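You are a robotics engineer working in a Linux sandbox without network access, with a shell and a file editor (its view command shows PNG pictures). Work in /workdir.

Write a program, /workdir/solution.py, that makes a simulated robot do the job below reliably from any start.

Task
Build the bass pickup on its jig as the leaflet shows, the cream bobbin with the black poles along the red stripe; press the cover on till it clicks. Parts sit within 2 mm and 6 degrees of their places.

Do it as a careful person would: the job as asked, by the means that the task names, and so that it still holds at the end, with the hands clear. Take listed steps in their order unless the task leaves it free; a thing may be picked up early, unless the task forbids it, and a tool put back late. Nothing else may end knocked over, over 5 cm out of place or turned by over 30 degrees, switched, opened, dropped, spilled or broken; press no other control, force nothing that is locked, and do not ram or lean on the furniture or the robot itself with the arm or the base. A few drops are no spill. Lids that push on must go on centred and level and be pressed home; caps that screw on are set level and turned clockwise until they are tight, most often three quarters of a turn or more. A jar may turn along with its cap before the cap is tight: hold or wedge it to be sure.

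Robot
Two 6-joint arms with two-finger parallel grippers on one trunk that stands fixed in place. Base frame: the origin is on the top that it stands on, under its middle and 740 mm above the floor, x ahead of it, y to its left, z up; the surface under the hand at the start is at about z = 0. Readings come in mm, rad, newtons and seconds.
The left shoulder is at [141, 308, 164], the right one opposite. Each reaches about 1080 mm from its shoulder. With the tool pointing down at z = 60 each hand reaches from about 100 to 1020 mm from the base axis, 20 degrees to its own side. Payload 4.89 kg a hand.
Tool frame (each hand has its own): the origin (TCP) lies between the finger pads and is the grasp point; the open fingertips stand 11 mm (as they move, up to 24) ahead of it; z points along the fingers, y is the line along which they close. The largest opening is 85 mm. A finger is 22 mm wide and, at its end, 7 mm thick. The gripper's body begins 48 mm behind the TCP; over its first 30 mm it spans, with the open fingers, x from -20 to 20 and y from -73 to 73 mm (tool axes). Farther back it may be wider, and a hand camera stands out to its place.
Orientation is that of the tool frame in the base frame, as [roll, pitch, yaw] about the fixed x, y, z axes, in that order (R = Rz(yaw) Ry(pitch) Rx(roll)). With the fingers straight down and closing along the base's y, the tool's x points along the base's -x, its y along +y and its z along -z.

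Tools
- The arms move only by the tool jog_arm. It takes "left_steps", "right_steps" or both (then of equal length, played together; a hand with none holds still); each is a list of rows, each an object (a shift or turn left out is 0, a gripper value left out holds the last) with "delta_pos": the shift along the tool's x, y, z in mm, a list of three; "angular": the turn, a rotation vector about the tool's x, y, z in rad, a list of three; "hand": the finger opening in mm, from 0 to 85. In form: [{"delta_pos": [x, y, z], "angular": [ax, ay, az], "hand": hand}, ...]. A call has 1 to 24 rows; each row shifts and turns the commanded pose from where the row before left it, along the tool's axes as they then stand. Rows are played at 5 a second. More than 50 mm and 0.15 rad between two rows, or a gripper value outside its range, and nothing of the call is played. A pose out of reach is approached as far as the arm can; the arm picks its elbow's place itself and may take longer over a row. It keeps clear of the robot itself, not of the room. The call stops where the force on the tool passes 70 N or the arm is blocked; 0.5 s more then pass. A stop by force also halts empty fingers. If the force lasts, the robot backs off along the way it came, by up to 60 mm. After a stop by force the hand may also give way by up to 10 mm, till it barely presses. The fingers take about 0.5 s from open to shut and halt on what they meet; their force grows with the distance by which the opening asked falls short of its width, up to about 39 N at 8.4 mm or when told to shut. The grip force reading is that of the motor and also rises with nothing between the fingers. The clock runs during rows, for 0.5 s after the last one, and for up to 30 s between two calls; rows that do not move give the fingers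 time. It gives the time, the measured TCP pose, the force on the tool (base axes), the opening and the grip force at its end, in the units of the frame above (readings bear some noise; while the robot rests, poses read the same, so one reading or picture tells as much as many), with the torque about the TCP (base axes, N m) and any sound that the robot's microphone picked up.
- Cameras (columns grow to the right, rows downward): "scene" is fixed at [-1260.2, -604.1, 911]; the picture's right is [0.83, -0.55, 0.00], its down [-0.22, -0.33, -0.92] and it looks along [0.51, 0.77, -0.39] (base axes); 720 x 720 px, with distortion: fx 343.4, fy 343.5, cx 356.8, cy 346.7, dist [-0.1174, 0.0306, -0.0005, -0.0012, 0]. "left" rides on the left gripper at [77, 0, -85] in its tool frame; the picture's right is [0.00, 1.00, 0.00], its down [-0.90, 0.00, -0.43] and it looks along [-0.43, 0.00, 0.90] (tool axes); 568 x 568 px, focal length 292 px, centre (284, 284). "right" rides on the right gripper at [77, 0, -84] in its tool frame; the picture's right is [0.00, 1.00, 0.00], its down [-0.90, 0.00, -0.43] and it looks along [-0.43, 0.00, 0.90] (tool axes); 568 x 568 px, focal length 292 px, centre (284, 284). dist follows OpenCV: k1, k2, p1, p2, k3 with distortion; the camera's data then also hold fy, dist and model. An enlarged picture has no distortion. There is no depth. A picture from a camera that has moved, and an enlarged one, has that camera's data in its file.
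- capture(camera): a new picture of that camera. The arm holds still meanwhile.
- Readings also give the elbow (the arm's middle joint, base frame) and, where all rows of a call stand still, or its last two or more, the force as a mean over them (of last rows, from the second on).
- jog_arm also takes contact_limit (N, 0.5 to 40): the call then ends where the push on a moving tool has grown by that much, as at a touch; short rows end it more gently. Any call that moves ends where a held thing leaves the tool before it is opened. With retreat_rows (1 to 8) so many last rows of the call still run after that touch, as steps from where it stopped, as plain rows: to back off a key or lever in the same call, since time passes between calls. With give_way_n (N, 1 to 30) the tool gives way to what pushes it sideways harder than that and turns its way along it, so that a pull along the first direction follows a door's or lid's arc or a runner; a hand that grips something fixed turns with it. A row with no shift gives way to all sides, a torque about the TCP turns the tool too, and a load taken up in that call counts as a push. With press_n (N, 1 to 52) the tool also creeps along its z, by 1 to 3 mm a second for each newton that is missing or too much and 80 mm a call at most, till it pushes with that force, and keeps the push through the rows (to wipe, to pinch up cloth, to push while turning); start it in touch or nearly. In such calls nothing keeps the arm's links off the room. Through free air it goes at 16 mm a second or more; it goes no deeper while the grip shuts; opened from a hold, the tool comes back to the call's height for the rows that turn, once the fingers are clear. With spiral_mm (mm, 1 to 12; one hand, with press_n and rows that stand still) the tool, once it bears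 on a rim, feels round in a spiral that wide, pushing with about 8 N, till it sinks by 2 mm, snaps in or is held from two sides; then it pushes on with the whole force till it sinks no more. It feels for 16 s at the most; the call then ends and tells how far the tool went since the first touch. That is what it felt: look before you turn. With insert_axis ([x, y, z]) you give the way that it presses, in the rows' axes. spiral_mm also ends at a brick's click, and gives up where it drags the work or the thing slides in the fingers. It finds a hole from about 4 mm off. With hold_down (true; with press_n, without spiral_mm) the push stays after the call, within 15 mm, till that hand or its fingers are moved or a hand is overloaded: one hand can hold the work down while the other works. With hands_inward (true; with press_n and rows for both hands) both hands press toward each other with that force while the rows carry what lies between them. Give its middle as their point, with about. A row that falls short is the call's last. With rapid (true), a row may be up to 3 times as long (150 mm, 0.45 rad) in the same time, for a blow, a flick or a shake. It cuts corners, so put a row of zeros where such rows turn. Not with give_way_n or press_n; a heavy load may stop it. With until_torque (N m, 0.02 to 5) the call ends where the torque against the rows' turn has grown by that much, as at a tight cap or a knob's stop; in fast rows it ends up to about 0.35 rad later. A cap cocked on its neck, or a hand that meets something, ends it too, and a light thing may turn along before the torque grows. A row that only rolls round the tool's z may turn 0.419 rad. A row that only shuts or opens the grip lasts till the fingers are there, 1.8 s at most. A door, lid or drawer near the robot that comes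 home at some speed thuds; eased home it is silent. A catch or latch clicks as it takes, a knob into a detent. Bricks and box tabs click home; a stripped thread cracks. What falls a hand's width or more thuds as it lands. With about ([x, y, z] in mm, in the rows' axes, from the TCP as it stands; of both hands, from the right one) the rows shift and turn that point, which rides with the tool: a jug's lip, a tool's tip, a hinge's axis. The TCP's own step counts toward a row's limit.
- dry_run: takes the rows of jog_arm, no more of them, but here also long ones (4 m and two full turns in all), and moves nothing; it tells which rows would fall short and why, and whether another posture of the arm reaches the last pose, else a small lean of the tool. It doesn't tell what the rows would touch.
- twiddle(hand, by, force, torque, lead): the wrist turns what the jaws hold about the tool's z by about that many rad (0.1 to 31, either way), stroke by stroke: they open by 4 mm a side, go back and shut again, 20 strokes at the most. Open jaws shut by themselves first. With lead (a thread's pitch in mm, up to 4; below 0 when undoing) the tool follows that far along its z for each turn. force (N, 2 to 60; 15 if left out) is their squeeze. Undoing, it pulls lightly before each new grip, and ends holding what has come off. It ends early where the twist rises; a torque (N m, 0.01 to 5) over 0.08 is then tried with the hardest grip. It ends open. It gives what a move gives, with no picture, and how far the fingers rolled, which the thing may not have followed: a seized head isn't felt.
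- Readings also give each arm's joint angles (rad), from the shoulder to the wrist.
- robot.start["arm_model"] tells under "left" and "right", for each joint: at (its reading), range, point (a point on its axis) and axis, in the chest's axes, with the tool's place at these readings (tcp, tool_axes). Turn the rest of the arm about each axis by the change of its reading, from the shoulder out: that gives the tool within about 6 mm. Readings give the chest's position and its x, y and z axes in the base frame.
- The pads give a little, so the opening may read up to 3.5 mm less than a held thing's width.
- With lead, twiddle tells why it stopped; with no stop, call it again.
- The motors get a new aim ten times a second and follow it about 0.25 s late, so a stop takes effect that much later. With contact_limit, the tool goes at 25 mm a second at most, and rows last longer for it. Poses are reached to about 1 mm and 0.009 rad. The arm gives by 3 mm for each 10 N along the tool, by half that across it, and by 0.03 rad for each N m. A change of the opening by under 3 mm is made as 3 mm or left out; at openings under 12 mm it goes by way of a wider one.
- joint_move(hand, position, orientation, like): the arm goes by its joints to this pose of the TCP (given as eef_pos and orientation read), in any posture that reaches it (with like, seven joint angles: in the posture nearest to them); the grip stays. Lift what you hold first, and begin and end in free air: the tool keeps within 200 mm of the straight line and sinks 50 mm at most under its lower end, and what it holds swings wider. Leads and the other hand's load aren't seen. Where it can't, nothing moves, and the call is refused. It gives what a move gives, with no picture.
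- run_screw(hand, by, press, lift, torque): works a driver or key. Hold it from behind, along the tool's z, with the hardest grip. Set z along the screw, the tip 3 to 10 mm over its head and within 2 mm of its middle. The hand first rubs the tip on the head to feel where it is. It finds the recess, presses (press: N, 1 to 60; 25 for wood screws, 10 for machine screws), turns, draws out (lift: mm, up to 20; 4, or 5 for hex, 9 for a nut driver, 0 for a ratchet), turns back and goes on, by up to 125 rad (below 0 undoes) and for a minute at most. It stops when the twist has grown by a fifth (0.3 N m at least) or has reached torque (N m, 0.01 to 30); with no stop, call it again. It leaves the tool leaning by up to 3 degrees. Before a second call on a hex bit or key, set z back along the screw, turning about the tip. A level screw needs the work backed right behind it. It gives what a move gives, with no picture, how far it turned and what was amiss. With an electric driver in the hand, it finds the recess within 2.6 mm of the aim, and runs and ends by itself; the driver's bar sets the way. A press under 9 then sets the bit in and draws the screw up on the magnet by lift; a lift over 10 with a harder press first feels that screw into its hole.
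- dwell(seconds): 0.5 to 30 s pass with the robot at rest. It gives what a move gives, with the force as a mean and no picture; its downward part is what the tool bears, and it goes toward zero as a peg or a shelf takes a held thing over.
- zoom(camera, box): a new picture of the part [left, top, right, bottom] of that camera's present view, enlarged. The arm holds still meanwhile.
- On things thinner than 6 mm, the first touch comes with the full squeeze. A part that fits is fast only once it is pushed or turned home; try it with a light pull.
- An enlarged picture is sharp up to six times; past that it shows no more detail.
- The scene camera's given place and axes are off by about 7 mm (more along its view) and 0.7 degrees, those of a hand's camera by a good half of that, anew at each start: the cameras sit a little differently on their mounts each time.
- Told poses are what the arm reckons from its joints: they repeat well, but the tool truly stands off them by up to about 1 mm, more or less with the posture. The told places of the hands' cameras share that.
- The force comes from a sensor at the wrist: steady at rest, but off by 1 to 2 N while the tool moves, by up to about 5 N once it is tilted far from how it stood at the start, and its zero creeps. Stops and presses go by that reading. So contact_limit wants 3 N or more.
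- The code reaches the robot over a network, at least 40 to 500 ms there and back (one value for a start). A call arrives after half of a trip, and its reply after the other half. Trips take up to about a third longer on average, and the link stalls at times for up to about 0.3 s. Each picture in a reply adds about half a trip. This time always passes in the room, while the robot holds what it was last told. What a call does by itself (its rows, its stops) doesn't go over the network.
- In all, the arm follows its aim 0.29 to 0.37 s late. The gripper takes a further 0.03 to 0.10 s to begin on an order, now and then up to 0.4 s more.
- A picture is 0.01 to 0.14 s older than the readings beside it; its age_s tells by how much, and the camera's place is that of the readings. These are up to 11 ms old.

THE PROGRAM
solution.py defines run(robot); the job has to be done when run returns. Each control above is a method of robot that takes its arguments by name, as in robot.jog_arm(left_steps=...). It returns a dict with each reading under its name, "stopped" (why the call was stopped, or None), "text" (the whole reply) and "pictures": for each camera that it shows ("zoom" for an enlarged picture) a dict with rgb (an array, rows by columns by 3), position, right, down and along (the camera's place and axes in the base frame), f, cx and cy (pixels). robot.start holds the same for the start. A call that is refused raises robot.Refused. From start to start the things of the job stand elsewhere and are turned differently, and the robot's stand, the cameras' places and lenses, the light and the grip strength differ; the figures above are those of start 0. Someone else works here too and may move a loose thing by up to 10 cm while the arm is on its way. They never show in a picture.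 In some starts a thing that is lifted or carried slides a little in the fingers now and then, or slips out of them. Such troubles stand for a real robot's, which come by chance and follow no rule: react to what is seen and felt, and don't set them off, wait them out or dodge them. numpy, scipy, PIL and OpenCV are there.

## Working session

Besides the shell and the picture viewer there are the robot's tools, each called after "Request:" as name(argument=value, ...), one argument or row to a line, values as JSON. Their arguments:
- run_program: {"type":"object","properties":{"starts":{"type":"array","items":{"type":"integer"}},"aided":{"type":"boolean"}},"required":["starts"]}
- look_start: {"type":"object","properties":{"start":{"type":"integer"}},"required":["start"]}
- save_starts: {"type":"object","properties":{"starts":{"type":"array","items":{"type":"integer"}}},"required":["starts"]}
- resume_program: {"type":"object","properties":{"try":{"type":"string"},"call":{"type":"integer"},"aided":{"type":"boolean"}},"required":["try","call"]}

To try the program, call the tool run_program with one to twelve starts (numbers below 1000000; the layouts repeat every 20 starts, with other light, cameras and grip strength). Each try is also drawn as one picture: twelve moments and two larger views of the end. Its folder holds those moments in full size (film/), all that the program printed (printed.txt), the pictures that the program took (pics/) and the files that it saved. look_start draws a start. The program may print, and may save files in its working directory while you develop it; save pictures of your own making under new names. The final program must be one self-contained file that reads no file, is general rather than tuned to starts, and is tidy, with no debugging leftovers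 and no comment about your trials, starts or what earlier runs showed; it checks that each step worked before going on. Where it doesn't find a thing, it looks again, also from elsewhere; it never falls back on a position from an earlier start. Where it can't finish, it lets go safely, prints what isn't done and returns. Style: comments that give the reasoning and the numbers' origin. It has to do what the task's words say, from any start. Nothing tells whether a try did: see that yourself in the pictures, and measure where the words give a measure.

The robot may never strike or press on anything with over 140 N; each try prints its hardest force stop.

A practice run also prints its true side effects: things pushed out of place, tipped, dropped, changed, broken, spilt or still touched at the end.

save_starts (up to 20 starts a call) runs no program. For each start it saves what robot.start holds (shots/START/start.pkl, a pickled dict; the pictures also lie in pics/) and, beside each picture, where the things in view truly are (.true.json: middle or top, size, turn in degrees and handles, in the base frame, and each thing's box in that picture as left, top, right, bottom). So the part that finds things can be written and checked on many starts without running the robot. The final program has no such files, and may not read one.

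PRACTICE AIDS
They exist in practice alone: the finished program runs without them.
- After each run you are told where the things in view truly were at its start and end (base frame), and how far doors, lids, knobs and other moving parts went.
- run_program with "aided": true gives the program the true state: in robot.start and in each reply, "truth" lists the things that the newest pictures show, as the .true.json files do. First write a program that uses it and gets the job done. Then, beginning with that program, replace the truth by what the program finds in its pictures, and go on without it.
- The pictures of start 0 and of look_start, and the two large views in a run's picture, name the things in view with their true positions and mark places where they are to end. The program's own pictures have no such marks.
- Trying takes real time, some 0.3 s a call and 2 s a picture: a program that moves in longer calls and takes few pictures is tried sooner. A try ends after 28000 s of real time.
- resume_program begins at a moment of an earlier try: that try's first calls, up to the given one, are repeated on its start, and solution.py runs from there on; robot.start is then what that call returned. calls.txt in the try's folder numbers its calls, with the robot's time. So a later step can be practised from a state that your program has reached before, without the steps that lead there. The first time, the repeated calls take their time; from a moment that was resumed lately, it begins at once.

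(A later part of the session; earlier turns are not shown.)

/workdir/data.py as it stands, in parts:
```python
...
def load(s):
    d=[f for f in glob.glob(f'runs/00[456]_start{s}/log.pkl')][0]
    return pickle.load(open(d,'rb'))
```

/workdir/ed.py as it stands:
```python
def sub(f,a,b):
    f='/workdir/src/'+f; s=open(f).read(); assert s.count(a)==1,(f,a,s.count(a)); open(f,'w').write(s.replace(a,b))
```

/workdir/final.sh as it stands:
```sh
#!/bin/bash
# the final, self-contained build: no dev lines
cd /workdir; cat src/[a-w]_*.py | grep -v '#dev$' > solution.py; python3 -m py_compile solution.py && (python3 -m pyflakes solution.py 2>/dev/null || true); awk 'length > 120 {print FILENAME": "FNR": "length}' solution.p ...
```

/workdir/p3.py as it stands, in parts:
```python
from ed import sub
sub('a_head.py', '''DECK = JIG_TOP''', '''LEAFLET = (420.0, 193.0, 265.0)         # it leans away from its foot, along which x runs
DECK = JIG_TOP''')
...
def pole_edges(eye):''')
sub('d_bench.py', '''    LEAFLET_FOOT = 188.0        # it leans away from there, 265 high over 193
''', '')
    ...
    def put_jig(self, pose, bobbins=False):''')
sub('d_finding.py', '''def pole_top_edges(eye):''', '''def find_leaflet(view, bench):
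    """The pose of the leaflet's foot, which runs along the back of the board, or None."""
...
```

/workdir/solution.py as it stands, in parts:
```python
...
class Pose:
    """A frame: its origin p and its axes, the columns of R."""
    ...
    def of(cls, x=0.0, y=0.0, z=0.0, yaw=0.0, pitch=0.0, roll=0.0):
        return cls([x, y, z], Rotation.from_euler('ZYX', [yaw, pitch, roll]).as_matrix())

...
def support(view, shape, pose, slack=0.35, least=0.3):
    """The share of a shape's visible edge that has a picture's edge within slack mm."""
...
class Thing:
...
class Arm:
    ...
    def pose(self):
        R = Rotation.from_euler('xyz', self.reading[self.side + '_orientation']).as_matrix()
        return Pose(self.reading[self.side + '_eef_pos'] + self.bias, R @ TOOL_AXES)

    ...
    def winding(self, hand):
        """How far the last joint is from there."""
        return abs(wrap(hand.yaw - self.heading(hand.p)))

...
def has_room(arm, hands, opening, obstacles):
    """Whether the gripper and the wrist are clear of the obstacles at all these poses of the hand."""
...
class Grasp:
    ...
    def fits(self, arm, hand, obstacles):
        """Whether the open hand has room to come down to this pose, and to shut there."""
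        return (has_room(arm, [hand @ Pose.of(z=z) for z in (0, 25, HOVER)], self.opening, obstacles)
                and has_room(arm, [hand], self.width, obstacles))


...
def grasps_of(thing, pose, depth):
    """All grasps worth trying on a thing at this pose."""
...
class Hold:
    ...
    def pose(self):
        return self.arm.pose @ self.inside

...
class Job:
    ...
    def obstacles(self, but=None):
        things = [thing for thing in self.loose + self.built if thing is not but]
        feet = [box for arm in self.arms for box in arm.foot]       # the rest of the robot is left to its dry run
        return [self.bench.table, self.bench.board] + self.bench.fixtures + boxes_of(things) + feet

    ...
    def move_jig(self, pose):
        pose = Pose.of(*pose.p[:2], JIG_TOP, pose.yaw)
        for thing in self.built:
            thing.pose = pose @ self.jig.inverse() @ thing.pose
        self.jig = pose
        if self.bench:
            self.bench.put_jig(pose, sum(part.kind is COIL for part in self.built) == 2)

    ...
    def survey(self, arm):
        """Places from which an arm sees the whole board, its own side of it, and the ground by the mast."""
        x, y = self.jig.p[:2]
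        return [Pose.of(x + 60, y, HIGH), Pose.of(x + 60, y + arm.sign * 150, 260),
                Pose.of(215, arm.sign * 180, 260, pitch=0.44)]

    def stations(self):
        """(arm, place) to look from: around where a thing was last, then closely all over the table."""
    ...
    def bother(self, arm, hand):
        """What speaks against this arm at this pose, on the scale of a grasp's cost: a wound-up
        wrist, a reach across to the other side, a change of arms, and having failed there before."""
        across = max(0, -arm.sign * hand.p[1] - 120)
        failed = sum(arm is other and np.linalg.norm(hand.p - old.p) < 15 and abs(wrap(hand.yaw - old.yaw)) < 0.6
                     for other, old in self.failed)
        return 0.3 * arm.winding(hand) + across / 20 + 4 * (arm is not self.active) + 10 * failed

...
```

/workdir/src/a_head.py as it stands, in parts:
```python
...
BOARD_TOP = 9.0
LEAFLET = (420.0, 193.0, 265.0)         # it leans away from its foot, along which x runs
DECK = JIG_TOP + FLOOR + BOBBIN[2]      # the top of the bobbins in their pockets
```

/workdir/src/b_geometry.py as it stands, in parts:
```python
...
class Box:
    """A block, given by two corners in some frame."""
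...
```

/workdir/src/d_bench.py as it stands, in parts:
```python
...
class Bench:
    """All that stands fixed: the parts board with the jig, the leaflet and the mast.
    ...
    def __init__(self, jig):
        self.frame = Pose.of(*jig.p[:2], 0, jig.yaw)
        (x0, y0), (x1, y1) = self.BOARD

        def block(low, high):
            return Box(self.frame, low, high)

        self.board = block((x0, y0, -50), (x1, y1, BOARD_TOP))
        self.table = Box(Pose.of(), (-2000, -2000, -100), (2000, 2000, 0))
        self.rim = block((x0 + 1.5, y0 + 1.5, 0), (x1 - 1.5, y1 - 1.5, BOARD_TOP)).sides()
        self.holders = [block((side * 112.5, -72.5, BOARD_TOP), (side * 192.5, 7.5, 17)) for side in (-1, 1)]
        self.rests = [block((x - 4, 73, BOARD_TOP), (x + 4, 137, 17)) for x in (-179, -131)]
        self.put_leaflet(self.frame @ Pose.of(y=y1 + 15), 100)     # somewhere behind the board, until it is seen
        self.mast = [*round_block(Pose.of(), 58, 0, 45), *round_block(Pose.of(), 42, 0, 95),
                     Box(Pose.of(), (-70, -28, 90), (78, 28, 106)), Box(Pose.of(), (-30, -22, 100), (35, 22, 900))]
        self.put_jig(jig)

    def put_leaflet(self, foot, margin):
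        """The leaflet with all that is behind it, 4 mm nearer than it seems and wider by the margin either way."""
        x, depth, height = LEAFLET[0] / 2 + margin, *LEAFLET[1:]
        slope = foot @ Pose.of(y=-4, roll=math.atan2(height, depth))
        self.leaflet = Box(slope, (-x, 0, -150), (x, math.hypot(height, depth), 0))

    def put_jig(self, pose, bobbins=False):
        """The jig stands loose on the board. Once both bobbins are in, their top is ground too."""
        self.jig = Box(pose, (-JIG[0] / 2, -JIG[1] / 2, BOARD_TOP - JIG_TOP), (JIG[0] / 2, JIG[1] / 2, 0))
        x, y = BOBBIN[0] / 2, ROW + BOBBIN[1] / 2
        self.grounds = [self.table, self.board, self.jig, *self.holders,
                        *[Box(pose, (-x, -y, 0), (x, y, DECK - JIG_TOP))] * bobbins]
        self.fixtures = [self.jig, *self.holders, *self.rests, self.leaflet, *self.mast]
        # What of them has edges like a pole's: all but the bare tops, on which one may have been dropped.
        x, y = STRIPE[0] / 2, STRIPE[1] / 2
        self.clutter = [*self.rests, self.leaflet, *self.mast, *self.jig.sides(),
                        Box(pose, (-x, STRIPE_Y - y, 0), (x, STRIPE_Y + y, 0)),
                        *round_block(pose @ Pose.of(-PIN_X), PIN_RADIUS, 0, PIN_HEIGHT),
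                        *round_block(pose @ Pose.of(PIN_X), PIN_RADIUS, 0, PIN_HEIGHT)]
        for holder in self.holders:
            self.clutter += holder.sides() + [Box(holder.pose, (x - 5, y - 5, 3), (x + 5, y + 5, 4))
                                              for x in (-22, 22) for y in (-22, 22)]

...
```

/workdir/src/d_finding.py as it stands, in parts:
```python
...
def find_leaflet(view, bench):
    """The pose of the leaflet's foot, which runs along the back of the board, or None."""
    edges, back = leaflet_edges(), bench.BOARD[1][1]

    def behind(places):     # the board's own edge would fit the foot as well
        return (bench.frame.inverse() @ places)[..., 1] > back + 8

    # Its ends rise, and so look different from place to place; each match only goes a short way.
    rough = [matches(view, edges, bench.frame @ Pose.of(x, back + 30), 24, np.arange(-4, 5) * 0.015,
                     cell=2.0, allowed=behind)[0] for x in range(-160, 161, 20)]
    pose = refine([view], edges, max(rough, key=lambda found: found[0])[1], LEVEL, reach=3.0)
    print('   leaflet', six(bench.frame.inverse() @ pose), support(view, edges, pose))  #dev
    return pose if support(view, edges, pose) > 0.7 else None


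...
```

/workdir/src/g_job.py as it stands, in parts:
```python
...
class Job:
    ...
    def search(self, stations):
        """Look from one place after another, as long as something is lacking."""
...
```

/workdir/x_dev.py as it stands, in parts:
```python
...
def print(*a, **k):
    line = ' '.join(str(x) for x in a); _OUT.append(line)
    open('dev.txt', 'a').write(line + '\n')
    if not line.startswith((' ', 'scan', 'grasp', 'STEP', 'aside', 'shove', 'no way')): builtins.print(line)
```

View /workdir/m1.png

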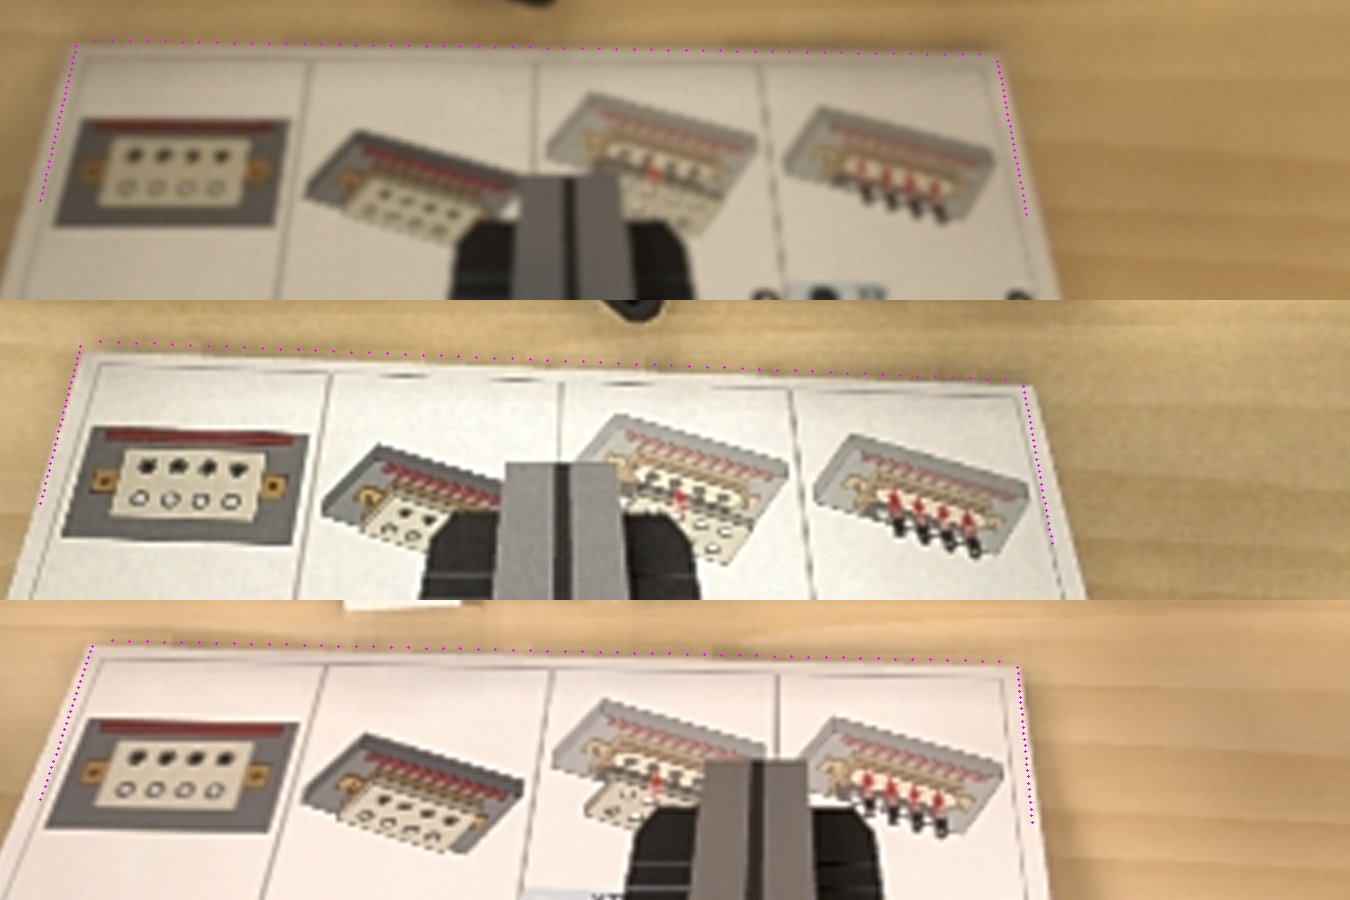

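```bash
cd /workdir; cat > p4.py <<'EOF'
from ed import sub
sub('a_head.py', '''LEAFLET = (420.0, 193.0, 265.0)         # it leans away from its foot, along which x runs''',
'''LEAFLET = (420.0, 96.5, 265.0)          # the front of a tent, which leans away from its foot''')
sub('d_bench.py', '(-x, 0, -150), (x, math.hypot', '(-x, 0, -190), (x, math.hypot')
EOF
python3 p4.py && ./final.sh && python3 lint.py; python3 t79.py | awk '{print}' | cut -c1-120 | sed 's/np.float64//; s/array//'; sed -n 1,75p src/e_arm.py
```

```text
1872 solution.py
unused def run
undefined set()
runs/020_start40/ 0.81 (([4.55, 0.46]), (0.5164773559849181)) [  3.4 194.6] 0.75
runs/020_start41/ 0.82 (([-0.02, -0.51]), (0.3826875073501981)) [ 10.28 212.12] 0.75
runs/020_start42/ 0.8 (([ 3.02, -1.53]), (-0.3460155387409287)) [ -5.03 201.14] 0.76
runs/020_start44/ 0.81 (([ 4.21, -1.07]), (0.01325239300021508)) [ -3.54 212.41] 0.77
runs/020_start50/ 0.81 (([ 0.99, -1.06]), (-0.6520547107645456)) [-25.29 214.17] 0.79
runs/020_start51/ 0.8 (([1.1 , 0.38]), (-0.06320827220041281)) [ -0.47 205.2 ] 0.78
runs/021_start45/ 0.86 (([2.53, 0.06]), (0.09833513495523505)) [ 96.47 215.77] 0.77
runs/021_start47/ 0.79 (([0.97, 1.67]), (-0.28123900688800063)) [-29.12 202.27] 0.76
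runs/021_start48/ 0.83 (([4.47, 1.68]), (0.31670559438322243)) [ 59.62 203.04] 0.8
runs/021_start49/ 0.78 (([ 4.59, -2.13]), (0.2519668577903218)) [  7.09 213.89] 0.74
runs/021_start53/ 0.81 (([0.53, 2.33]), (0.28937209947328313)) [  3.01 212.99] 0.77
runs/021_start54/ 0.81 (([3.39, 1.03]), (0.11597330513394866)) [ 27.04 209.26] 0.75
runs/023_start49/ 0.81 (([ 2.01, -0.28]), (0.24109455126618684)) [  6.68 210.95] 0.74
runs/023_start55/ 0.77 (([ 1.62, -2.02]), (0.37497735335608695)) [  8.56 208.66] 0.75
runs/023_start56/ 0.8 (([3.45, 1.25]), (0.16946538426940094)) [-10.85 212.89] 0.76
runs/023_start57/ 0.79 (([3.49, 3.26]), (0.38106286082614815)) [ -3.69 214.87] 0.76
runs/023_start58/ 0.79 (([ 0.02, -0.12]), (0.07351996429824226)) [  0.54 204.55] 0.76
runs/023_start59/ 0.8 (([ 3.46, -1.51]), (0.0015987510210351275)) [ 10.41 204.75] 0.77
runs/024_start60/ 0.79 (([2.38, 2.53]), (0.4625162023996694)) [  3.2  193.45] 0.74
runs/024_start61/ 0.84 (([ 1.1 , -0.85]), (0.1743478831640033)) [  9.16 213.31] 0.77
runs/024_start62/ 0.82 (([ 3.36, -1.63]), (-0.36739104727557503)) [ -4.33 200.84] 0.76
runs/024_start63/ 0.81 (([ 1.37, -0.47]), (0.09504884451426676)) [ -7.46 209.37] 0.77
runs/024_start64/ 0.82 (([2.02, 1.33]), (0.05643309428710097)) [ -3.93 211.75] 0.76
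runs/024_start65/ 0.86 (([1.6 , 0.45]), (-0.030332275352762395)) [ 96.13 214.8 ] 0.77
runs/024_start66/ 0.82 (([ 2.47, -0.27]), (-0.1905807890404958)) [  8.32 211.2 ] 0.77
runs/024_start67/ 0.82 (([0.96, 0.14]), (-0.37585938036740174)) [-29.73 203.44] 0.73
runs/024_start68/ 0.86 (([5.58, 1.41]), (0.49792169248395624)) [ 60.28 203.86] 0.74
runs/024_start69/ 0.8 (([3.61, 2.16]), (0.15400641880796684)) [  6.14 210.53] 0.77
runs/024_start70/ 0.82 (([ 2.28, -0.36]), (-0.38383532373732976)) [-24.63 214.66] 1.07
runs/024_start71/ 0.81 (([ 2.81, -0.63]), (0.009263006525060291)) [ -0.05 205.3 ] 0.8
runs/026_start15/ 0.8 (([ 3.02, -0.53]), (0.36948356314495356)) [  8.15 208.95] 0.79
runs/026_start3/ 0.81 (([0.47, 0.12]), (0.19833035508381158)) [ -7.7  207.16] 0.89
runs/027_start72/ 0.81 (([ 3.43, -1.99]), (-0.08855175122273806)) [ -0.06 206.84] 0.79
runs/027_start73/ 0.8 (([2.92, 0.43]), (0.15534745003378703)) [  2.99 213.23] 1.08
runs/027_start74/ 0.81 (([ 1.38, -1.35]), (0.19269193514058713)) [ 27.09 207.62] 0.81
runs/027_start75/ 0.81 (([ 0.69, -0.63]), (0.4580926982461051)) [  8.9  208.34] 0.77
runs/027_start76/ 0.79 (([-0.5 , -0.99]), (0.11432119445929345)) [-11.1  210.75] 0.8
runs/027_start77/ 0.83 (([1.68, 1.76]), (0.40916545679884564)) [ -3.57 213.79] 0.82
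runs/027_start78/ 0.82 (([2.54, 0.21]), (0.08237180413769352)) [  0.13 207.16] 0.86
runs/027_start79/ 0.8 (([ 1.62, -0.87]), (-0.012679401697226922)) [ 10.95 203.96] 0.88
runs/027_start83/ 0.78 (([2.3 , 0.14]), (0.07255641494469955)) [ -7.09 208.95] 0.77
runs/027_start90/ 0.81 (([0.98, 1.97]), (-0.5155972448022936)) [-24.94 214.35] 0.79
runs/027_start91/ 0.81 (([1.48, 0.89]), (-0.06859208586632803)) [ -0.13 204.41] 0.77
runs/027_start92/ 0.79 (([1.85, 2.83]), (0.2146713981031496)) [ -0.54 205.3 ] 0.79
runs/028_start100/ 0.79 (([ 1.83, -1.24]), (-0.42153520211570594)) [  3.43 192.5 ] 0.78
runs/028_start101/ 0.82 (([2.62, 0.6 ]), (0.42564111381791747)) [  9.84 213.11] 0.81
runs/028_start102/ 0.8 (([1.71, 0.51]), (-0.46672886712471495)) [ -4.79 201.1 ] 0.88
runs/028_start104/ 0.79 (([ 2.24, -0.39]), (-0.05539211502120622)) [ -3.98 211.6 ] 0.81
runs/028_start105/ 0.85 (([ 4.43, -2.54]), (0.033733163548888)) [ 96.89 216.38] 0.8
runs/028_start106/ 0.81 (([3.82, 0.7 ]), (-0.054310465788631745)) [  7.57 211.77] 0.99
runs/028_start107/ 0.8 (([4.66, 0.67]), (-0.21826319744366174)) [-28.83 205.39] 0.86
runs/028_start108/ 0.81 (([ 3.31, -2.53]), (0.04044127093450811)) [ 59.74 202.65] 0.81


# -------------------------------------------------------------------- arms

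TOOL_AXES = np.diag([-1.0, 1.0, -1.0])      # the robot's tool frame in the upright hand frame
SHOULDER_OFFSET = 135.0                     # the arm's plane passes its base this far aside
GIVE = 0.3                                  # mm for each N along the tool, by the data sheet


class Unfinished(Exception):
    """The job cannot be carried on."""


class Setback(Exception):
    """Something is not as expected, and the step has to be begun again."""


class Arm:
    """One arm with its gripper and camera."""

    def __init__(self, robot, side):
        self.robot, self.side = robot, side
        self.sign = 1 if side == 'left' else -1
        self.base = np.array(robot.start['arm_model'][side]['point'][0][:2])
        self.foot = round_block(Pose.of(*self.base), 76, 0, 100)
        self.reading = robot.start
        self.clicked = False            # whether a catch was heard to take
        self.bias = np.zeros(3)         # from the tool's readings to the places that the camera gives
        self.correction = np.zeros(6)   # from the camera's told pose to its true one
        # Rows count from the commanded pose, which the robot does not tell, so it is tracked here.
        self.aim = self.state(self.pose)
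        self.lens = robot.start['pictures'][side]
        self.mount = self.pose.inverse() @ told_pose(self.lens)

    @property
    def pose(self):
        R = Rotation.from_euler('xyz', self.reading[self.side + '_orientation']).as_matrix()
        return Pose(self.reading[self.side + '_eef_pos'] + self.bias, R @ TOOL_AXES)

    @property
    def aimed(self):
        return Pose.of(*self.aim)

    @property
    def opening(self):
        return self.reading[self.side + '_opening']

    @property
    def force(self):
        return np.array(self.reading[self.side + '_force'])

    def heading(self, point):
        """The hand's yaw at this point with the last joint in the middle of its range."""
        x, y = point[:2] - self.base
        return math.atan2(y, x) + self.sign * math.asin(min(1.0, SHOULDER_OFFSET / math.hypot(x, y)))

    def winding(self, hand):
        """How far the last joint is from there."""
        return abs(wrap(hand.yaw - self.heading(hand.p)))

    def boxes(self):
        """Its foot and the shoulder's housing, which swings round with the first joint."""
        frame = Pose.of(*self.base, 0, -self.sign * self.reading[self.side + '_joint angles'][0])
        return [*self.foot, Box(frame, (-58, self.sign * 60, 110), (58, -self.sign * 205, 220))]

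    def wrist(self, hand):
        """The middles of the three housings behind the hand; the figures are the arm model's."""
        centre = hand @ [0, 0, 242]
        heading = self.heading(centre)
        left = np.array([-math.sin(heading), math.cos(heading), 0])
        inner = centre - 100 * unit(np.cross(left, hand.R[:, 2]))
        return np.array([centre, inner, inner + self.sign * 127 * left])

    def state(self, pose):
        """[x, y, z, yaw, pitch, roll], with the yaw that the wrist can wind to."""
```

```bash
cd /workdir; cat > p5.py <<'EOF'
from ed import sub
sub('d_finding.py', 'support(view, edges, pose) > 0.7 else None', 'support(view, edges, pose) > 0.65 else None')
sub('d_bench.py', '''        """The leaflet with all that is behind it, 4 mm nearer than it seems and wider by the margin either way."""''',
'''        """The leaflet with all that is behind it, wider by the margin either way. It may be 5 mm nearer than it seems."""''')
sub('d_bench.py', 'Pose.of(y=-4, roll', 'Pose.of(y=-5, roll')
sub('d_bench.py', 'Pose.of(y=y1 + 15), 100)', 'Pose.of(y=y1 + 20), 100)')
EOF
python3 p5.py && ./final.sh && python3 lint.py; cat > t81.py <<'EOF'
import pickle,glob,json,numpy as np,math
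import solution as N, final_v4 as O
from multiprocessing import Pool
def things(s):
    out={}
    for f in glob.glob('shots/%d/pics/*.true.json'%s):
        j=json.load(open(f))
        for t in (j['things'] if isinstance(j,dict) else j): out[(t['name'],tuple(t['centre']))]=t
    return list(out.values())
def best(S,s,extra=None,fallback=False):
    T=things(s); start=pickle.load(open('shots/%d/start.pkl'%s,'rb')); rob=type('R',(),dict(start=start))
    J=[t for t in T if t['name']=='pickup jig']; L=[t for t in T if t['name']=='leaflet' and abs(t['centre'][1])<400]
    if not J or not L: return
    job=S.Job(rob); job.active=job.arms[0]; job.jig=S.Pose.of(*J[0]['centre'][:2],29,-math.pi/2); job.bench=S.Bench(job.jig)
    if S is N and not fallback:
        job.bench.put_leaflet(S.Pose.of(*L[0]['centre'][:2],0,math.radians(L[0]['yaw']))@S.Pose.of(y=-96.5+0),4); job.move_jig(job.jig)
    for t in T+(extra or []):
        k={'brass baseplate':S.BASEPLATE,'cream wound bobbin':S.COIL,'black wound bobbin':S.COIL,'pickup cover':S.LID}.get(t['name'],S.POLE if 'pole' in t['name'] else None)
        if k is None or abs(t['centre'][1])>500: continue
        th=S.Thing.__new__(S.Thing); th.kind=k; th.name=t['name']
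        th.pose=S.Pose.of(*t['centre'][:2],t['foot_top_z'][0]+8.5) if k is S.POLE else S.Pose.of(*t['centre'][:2],t['foot_top_z'][0],math.radians(t['yaw']))
        job.loose.append(th)
    res=[]
    for th in job.loose:
        if th.pose.p[0]<job.jig.p[0]+60: continue
        opts=[(a,g,th.pose@g.hand) for g in S.grasps_of(th,th.pose,S.SHALLOW if 'black wound' in th.name else S.DEPTH) for a in job.arms]
        opts.sort(key=lambda o:o[1].cost+job.bother(o[0],o[2])); obs=job.obstacles(but=th)
        c=next((g.cost+job.bother(a,h) for a,g,h in opts if a.winding(h)<2.8 and g.fits(a,h,obs)),None)
        res.append((th.name,np.round(th.pose.p-job.jig.p)[:2].tolist(),c and round(c,1)))
    st=[N.has_room(a,[p],0,job.obstacles()) for a in job.arms for p in job.survey(a)]
    job.last_seen=None; st+=[N.has_room(a,[p],0,job.obstacles()) for a,p in job.stations()]
    return res,(sum(st),len(st))
def one(s):
    extra=[dict(name='silver pole piece',centre=[417,-170,9],foot_top_z=[0,17])] if s==0 else None
    return s,best(O,s,extra),best(N,s,extra),best(N,s,extra,True)
if __name__=='__main__':
    with Pool() as P:
        for s,a,b,c in P.map(one,range(20)):
            if a is None: print(s,'-'); continue
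            print(s,len(a[0]),a[1],b[1],c[1],[(x[0],x[1],x[2],y[2],z[2]) for x,y,z in zip(a[0],b[0],c[0]) if x[2]!=y[2] or x[2]!=z[2] or y[2] is None])
EOF
time python3 t81.py
```

```text
solution.py: 481: 122
1872 solution.py
unused def run
undefined set()
0 8 (22, 22) (22, 22) (22, 22) [('silver pole piece', [212.0, -240.0], None, np.float64(18.7), None)]
1 4 (27, 27) (27, 27) (27, 27) [('black wound bobbin', [162.0, -38.0], 0.4, 4.4, None)]
2 4 (27, 27) (27, 27) (27, 27) []
3 -
4 4 (22, 22) (22, 22) (22, 22) []
5 4 (27, 27) (27, 27) (27, 27) [('black wound bobbin', [155.0, -39.0], 0.2, 0.2, None)]
6 5 (27, 27) (27, 27) (27, 27) [('black wound bobbin', [162.0, -49.0], 0.4, 4.4, None)]
7 6 (27, 27) (27, 27) (27, 27) [('cream wound bobbin', [153.0, -30.0], 0.5, 2.5, 6.4)]
8 5 (27, 27) (27, 27) (27, 27) [('pickup cover', [142.0, -172.0], 0.3, 0.3, np.float64(6.6))]
9 6 (27, 27) (27, 27) (27, 27) []
10 5 (27, 27) (27, 27) (27, 27) []
11 7 (22, 22) (22, 22) (22, 22) [('cream wound bobbin', [166.0, 106.0], 0.4, None, None)]
12 6 (27, 27) (27, 27) (27, 27) [('black pole piece', [149.0, 242.0], 0.4, 0.4, np.float64(14.7)), ('black wound bobbin', [150.0, -48.0], 0.2, 0.2, None), ('pickup cover', [139.0, -216.0], None, None, None)]
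13 -
14 -
15 4 (27, 27) (27, 27) (27, 27) [('black wound bobbin', [168.0, -34.0], 0.3, None, None)]
16 -
17 4 (27, 27) (27, 27) (27, 27) [('black wound bobbin', [151.0, 11.0], 0.4, 0.4, 2.4)]
18 5 (27, 27) (27, 27) (27, 27) [('black wound bobbin', [173.0, 16.0], 0.3, None, None), ('pickup cover', [149.0, -154.0], np.float64(1.0), np.float64(3.4), np.float64(10.5))]
19 5 (27, 27) (27, 27) (27, 27) []
real	0m10.578s
user	0m18.923s
sys	0m0.221s
```

```bash
cd /workdir; cat > t82.py <<'EOF'
import pickle,glob,numpy as np,re
for d in sorted(glob.glob('runs/02[0-8]*/')):
    try: L=pickle.load(open(d+'log.pkl','rb'))
    except Exception: continue
    S=[]
    for p in L[:-1]:
        for t in p['truth'] or []:
            if t['name']=='leaflet' and abs(t['centre'][1])<400:
                k=(*t['centre'],t['yaw'],t['tilt'])
                if k not in S: S.append(k)
    s=int(re.search(r'start(\d+)',d).group(1))
    if len(S)>1 or s%20 in (11,15,18):
        print(d,S)
        T=open(d+'dev.txt').read().split('\n'); step=None
        for l in T:
            if l.startswith('STEP'): step=int(l.split()[1])
            if step in (1,2) and (l.startswith('grasp') or l.startswith('   at grasp')): print('     ',step,l)
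EOF
python3 t82.py
```

```text
runs/020_start51/ [(505.0, 20.0, 133.0, -90.0, 0)]
      1 grasp right [370.42 125.99  39.54  82.18   0.03  -0.  ] 0.0
      1    at grasp [ 0.37  0.41  0.33 -0.16 -0.15 -0.2 ] [0.2 0.  0.1]
      1 grasp right [370.43 125.47  39.53  82.13   0.     0.02] 0.0
      1    at grasp [-0.24  0.3  -0.09  0.13 -0.02  0.02] [0.1 0.1 0.3]
      2 grasp right [339.45  20.05  42.83  93.     0.     0.03] 0.0
      2    at grasp [ 0.28  0.33 -0.53 -0.04  0.02 -0.09] [-0.2  0.1 -0.1]
      2 grasp right [299.25  88.43  42.82  95.12   0.02   0.  ] 0.0
      2    at grasp [-0.14 -0.22 -0.02  0.05 -0.05  0.09] [0.4 0.3 0.1]
runs/023_start55/ [(608.0, 61.0, 133.0, -91.0, 0)]
      1 grasp left [400.4   17.36  39.54  -5.47   0.03  -0.  ] 0.0
      1    at grasp [ 0.52 -0.22  0.36  0.2   0.14  0.03] [0.3 1.5 0.4]
      2 grasp left [472.3   33.95  42.83 -87.36   0.03  -0.03] 0.0
      2    at grasp [-0.07  0.19  0.46 -0.19 -0.15 -0.03] [0.4 1.  0.2]
runs/023_start58/ [(555.0, 20.0, 133.0, -90.0, 0)]
      1 grasp right [338.63  19.79  39.53  87.17   0.     0.01] 0.0
      1    at grasp [-0.3  -0.01  0.14  0.07  0.03 -0.2 ] [ 0.6 -0.2 -0.1]
      2 grasp right [426.2   35.5   42.82  86.89   0.01   0.03] 0.0
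      2    at grasp [ 0.32 -0.33  0.17  0.34  0.19  0.2 ] [0.6 0.5 0.8]
runs/024_start63/ [(508.0, 79.0, 133.0, -89.0, 0), (514.0, 80.0, 133.0, -89.0, 0)]
      1 grasp right [344.41 -27.52  39.55  20.83   0.    -0.01] 0.0
      1    at grasp [-0.   -0.21 -0.58 -0.21 -0.03  0.09] [0.  0.1 0. ]
      2 grasp right [371.36  88.39  42.81  87.41  -0.05   0.06] 0.0
      2    at grasp [-0.06  0.79 -0.01  0.13 -0.18 -0.2 ] [-0.3 -0.5 -0.3]
runs/024_start71/ [(505.0, 20.0, 133.0, -90.0, 0)]
      1 grasp right [371.84 125.58  39.54  82.23   0.02  -0.01] 0.0
      1    at grasp [-0.38 -0.26 -0.13  0.03  0.21  0.02] [1.1 0.1 0.4]
      2 grasp right [340.92  19.55  42.83  93.02   0.     0.02] 0.0
      2    at grasp [ 0.08  0.08 -0.2   0.21  0.14 -0.21] [0.  0.2 0.4]
runs/026_start15/ [(608.0, 61.0, 133.0, -91.0, 0)]
runs/027_start75/ [(608.0, 61.0, 133.0, -91.0, 0)]
      1 grasp left [399.55  18.85  39.54  -5.42   0.03  -0.  ] 0.0
      1    at grasp [ 0.09 -0.61  0.37 -0.15  0.25 -0.32] [0.9 0.2 0.1]
      2 grasp left [471.36  35.66  42.81 -87.32   0.07  -0.05] 0.0
      2    at grasp [ 0.06 -0.26  0.4   0.09 -0.08 -0.02] [0.6 0.7 0.3]
runs/027_start78/ [(555.0, 20.0, 133.0, -90.0, 0)]
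      1 grasp right [340.03  19.89  39.54  87.1    0.    -0.  ] 0.0
      1 grasp right [325.92 -39.6   39.54  87.41  -0.     0.01] 0.0
      1    at grasp [ 0.59  0.45 -0.14 -0.05  0.06 -0.09] [-0.2 -0.4  0.5]
      2 grasp right [427.45  12.14  42.83  86.89   0.01   0.02] 6.0
      2    at grasp [-0.06 -0.08 -0.25 -0.02  0.04 -0.21] [ 0.3 -0.2  1. ]
runs/027_start91/ [(505.0, 20.0, 133.0, -90.0, 0)]
      1 grasp right [371.24 126.93  39.53  82.2    0.03   0.  ] 0.0
      1    at grasp [ 0.31 -0.   -0.07  0.07 -0.04  0.09] [0.1 0.7 0.3]
      2 grasp right [340.29  20.98  42.83  92.88  -0.     0.03] 0.0
      2 grasp right [301.24 -35.45  42.81  91.27  -0.03   0.  ] 0.0
      2    at grasp [-0.3   0.06 -0.13  0.03  0.08 -0.2 ] [-0.4 -0.3  0.8]
runs/028_start108/ [(601.0, 12.0, 133.0, -89.0, 0), (603.0, 26.0, 133.0, -88.0, 0), (599.0, 36.0, 133.0, -89.0, 0)]
      1 grasp left [390.52  67.98  39.54 -93.17  -0.     0.  ] 0.0
      1    at grasp [ 0.23 -0.18  0.26 -0.01 -0.24 -0.03] [0.4 0.6 0.1]
      1 grasp left [387.46  68.42  39.55 -93.28  -0.    -0.  ] 0.0
      1    at grasp [ 0.05 -0.27 -0.07  0.11 -0.14 -0.21] [ 0.6  0.3 -0.2]
      2 grasp left [440.56  67.85  42.83 -87.2   -0.    -0.02] 0.0
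      2    at grasp [ 0.22 -0.56 -0.2   0.07  0.05 -0.09] [0.3 0.6 0.3]
```

```bash
cd /workdir; cat > t83.py <<'EOF'
import pickle,glob,numpy as np,re
for d in ('runs/024_start63/','runs/028_start108/'):
    L=pickle.load(open(d+'log.pkl','rb')); last=None; marks={}
    for i,p in enumerate(L[:-1]):
        for t in p['truth'] or []:
            if t['name']=='leaflet' and abs(t['centre'][1])<400:
                k=(*t['centre'],t['yaw'])
                if last and k!=last[1]: print(d,'between pics',last,i,k); marks[last[0]]=i
                last=(i,k)
    T=open(d+'dev.txt').read().split('\n'); pic=0
    for l in T:
        m=re.match(r'\s+pic (\d+)',l)
        if m: pic=int(m.group(1))
        if any(a-1<=pic<=b for a,b in marks.items()) and l.startswith(('STEP','grasp','   at grasp','aside','scan','shove')): print('   ',pic,l[:150])
EOF
python3 t83.py | head -70
```

```text
runs/024_start63/ between pics (72, (508.0, 79.0, 133.0, -89.0)) 73 (514.0, 80.0, 133.0, -89.0)
    72    at grasp [ 0.79  0.27 -0.02 -0.14  0.04 -0.01] [-0.4 -0.4  0.1]
    72 aside [293.27 -20.48  13.75  67.5  -90.     0.  ] [295.2  -15.83  37.14  67.5  -14.85   0.  ]
    72 grasp right [301.43  -0.8   30.54  67.5   65.     0.  ] 0
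    73 grasp right [300.32  -1.8   30.55  67.85  65.    -0.  ] 0
runs/028_start108/ between pics (168, (601.0, 12.0, 133.0, -89.0)) 169 (603.0, 26.0, 133.0, -88.0)
runs/028_start108/ between pics (171, (603.0, 26.0, 133.0, -88.0)) 172 (599.0, 36.0, 133.0, -89.0)
    167 grasp right [ 574.92 -218.34   21.54  -90.31   65.      0.  ] 0
    168 STEP 5 silver pole 618.5
    168 scan right [ 605.04 -197.04  190.      0.      0.      0.  ] ['pole']
    171 scan right [ 575.04 -167.04  190.     90.      0.      0.  ] ['pole']
```

```bash
cd /workdir; cat > p6.py <<'EOF'
from ed import sub
sub('d_bench.py', '''        """The leaflet with all that is behind it, wider by the margin either way. It may be 5 mm nearer than it seems."""
        x, depth, height = LEAFLET[0] / 2 + margin, *LEAFLET[1:]
        slope = foot @ Pose.of(y=-5, roll=math.atan2(height, depth))
        self.leaflet = Box(slope, (-x, 0, -190), (x, math.hypot(height, depth), 0))
''', '''        """The leaflet with all that is behind it, wider by the margin either way."""
        x, length = LEAFLET[0] / 2 + margin, math.hypot(*LEAFLET[1:])
        slope = foot @ Pose.of(y=-5, roll=math.atan2(LEAFLET[2], LEAFLET[1]))     # it may be nearer than it seems
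        self.leaflet = Box(slope, (-x, 0, -190), (x, length, 0))
        # Parts lie as near as 30 mm to its foot. The knuckles clear it there, but their model,
        # drawn for open fingers and with room to spare, needs the lower part set back.
        self.tent = [Box(slope, (-x, 0, -190), (x, 185, -25)), Box(slope, (-x, 185, -190), (x, length, 0))]
''')
sub('d_bench.py', '''self.fixtures = [self.jig, *self.holders, *self.rests, self.leaflet, *self.mast]''', '''self.fixtures = [self.jig, *self.holders, *self.rests, *self.tent, *self.mast]''')
sub('d_bench.py', 'Pose.of(y=y1 + 20), 100)', 'Pose.of(y=y1 + 30), 100)')
EOF
python3 p6.py && ./final.sh && python3 lint.py; sed -i 's/y=-96.5+0/y=-96.5-2/' t81.py; python3 t81.py; python3 - <<'EOF'
import json,glob
for s in (3,13,14,16,12):
    seen=set()
    for f in glob.glob('/workdir/shots/%d/pics/*.true.json'%s):
        j=json.load(open(f))
        for t in (j['things'] if isinstance(j,dict) else j):
            if any(k in t['name'] for k in ('bobbin','leaflet','jig','cover','board')): seen.add((t['name'],tuple(t['centre']),t['yaw']))
    print(s,sorted(seen))
EOF
```

```text
1875 solution.py
unused def run
undefined set()
0 8 (22, 22) (22, 22) (22, 22) [('silver pole piece', [212.0, -240.0], None, 10.0, 4.1)]
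1 4 (27, 27) (27, 27) (27, 27) []
2 4 (27, 27) (27, 27) (27, 27) []
3 -
4 4 (22, 22) (22, 22) (22, 22) []
5 4 (27, 27) (27, 27) (27, 27) []
6 5 (27, 27) (27, 27) (27, 27) []
7 6 (27, 27) (27, 27) (27, 27) []
8 5 (27, 27) (27, 27) (27, 27) []
9 6 (27, 27) (27, 27) (27, 27) []
10 5 (27, 27) (27, 27) (27, 27) []
11 7 (22, 22) (22, 22) (22, 22) []
12 6 (27, 27) (27, 27) (27, 27) [('pickup cover', [139.0, -216.0], None, None, None)]
13 -
14 -
15 4 (27, 27) (27, 27) (27, 27) []
16 -
17 4 (27, 27) (27, 27) (27, 27) []
18 5 (27, 27) (27, 27) (27, 27) []
19 5 (27, 27) (27, 27) (27, 27) []
3 [('black wound bobbin', (373.0, 89.0, 16.0), -92.0), ('board wiper', (750.0, 0.0, 75.0), -10.0), ('cream wound bobbin', (346.0, -27.0, 16.0), 21.0), ('leaflet', (508.0, 79.0, 133.0), -89.0), ('pickup cover', (287.0, -139.0, 14.0), 174.0)]
13 [('black wound bobbin', (373.0, -246.0, 16.0), -78.0), ('board wiper', (750.0, -100.0, 75.0), -10.0), ('cream wound bobbin', (317.0, -85.0, 16.0), -53.0), ('leaflet', (513.0, -35.0, 133.0), -91.0), ('pickup cover', (310.0, -185.0, 14.0), -94.0)]
14 [('black wound bobbin', (431.0, -29.0, 16.0), -87.0), ('board wiper', (850.0, -100.0, 75.0), -10.0), ('cream wound bobbin', (477.0, 48.0, 16.0), 89.0), ('leaflet', (608.0, -55.0, 133.0), -89.0), ('pickup cover', (434.0, -189.0, 14.0), 145.0)]
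16 [('black wound bobbin', (388.0, -74.0, 16.0), 133.0), ('board wiper', (800.0, -50.0, 75.0), -10.0), ('cream wound bobbin', (340.0, 20.0, 16.0), -93.0), ('leaflet', (561.0, 33.0, 133.0), -89.0), ('pickup cover', (371.0, -176.0, 14.0), -89.0)]
12 [('black wound bobbin', (405.0, -78.0, 16.0), 101.0), ('blue parts board', (285.0, -30.0, 9.0), -90.0), ('board wiper', (800.0, -100.0, 75.0), -10.0), ('cream wound bobbin', (340.0, -30.0, 16.0), -93.0), ('leaflet', (555.0, -30.0, 133.0), -90.0), ('pickup cover', (394.0, -246.0, 12.0), -170.0), ('pickup jig', (255.0, -30.0, 23.0), -90.0)]
```

```bash
cd /workdir; cp solution.py final_v5.py; python3 -c "import solution"
```

```text
(no output)
```

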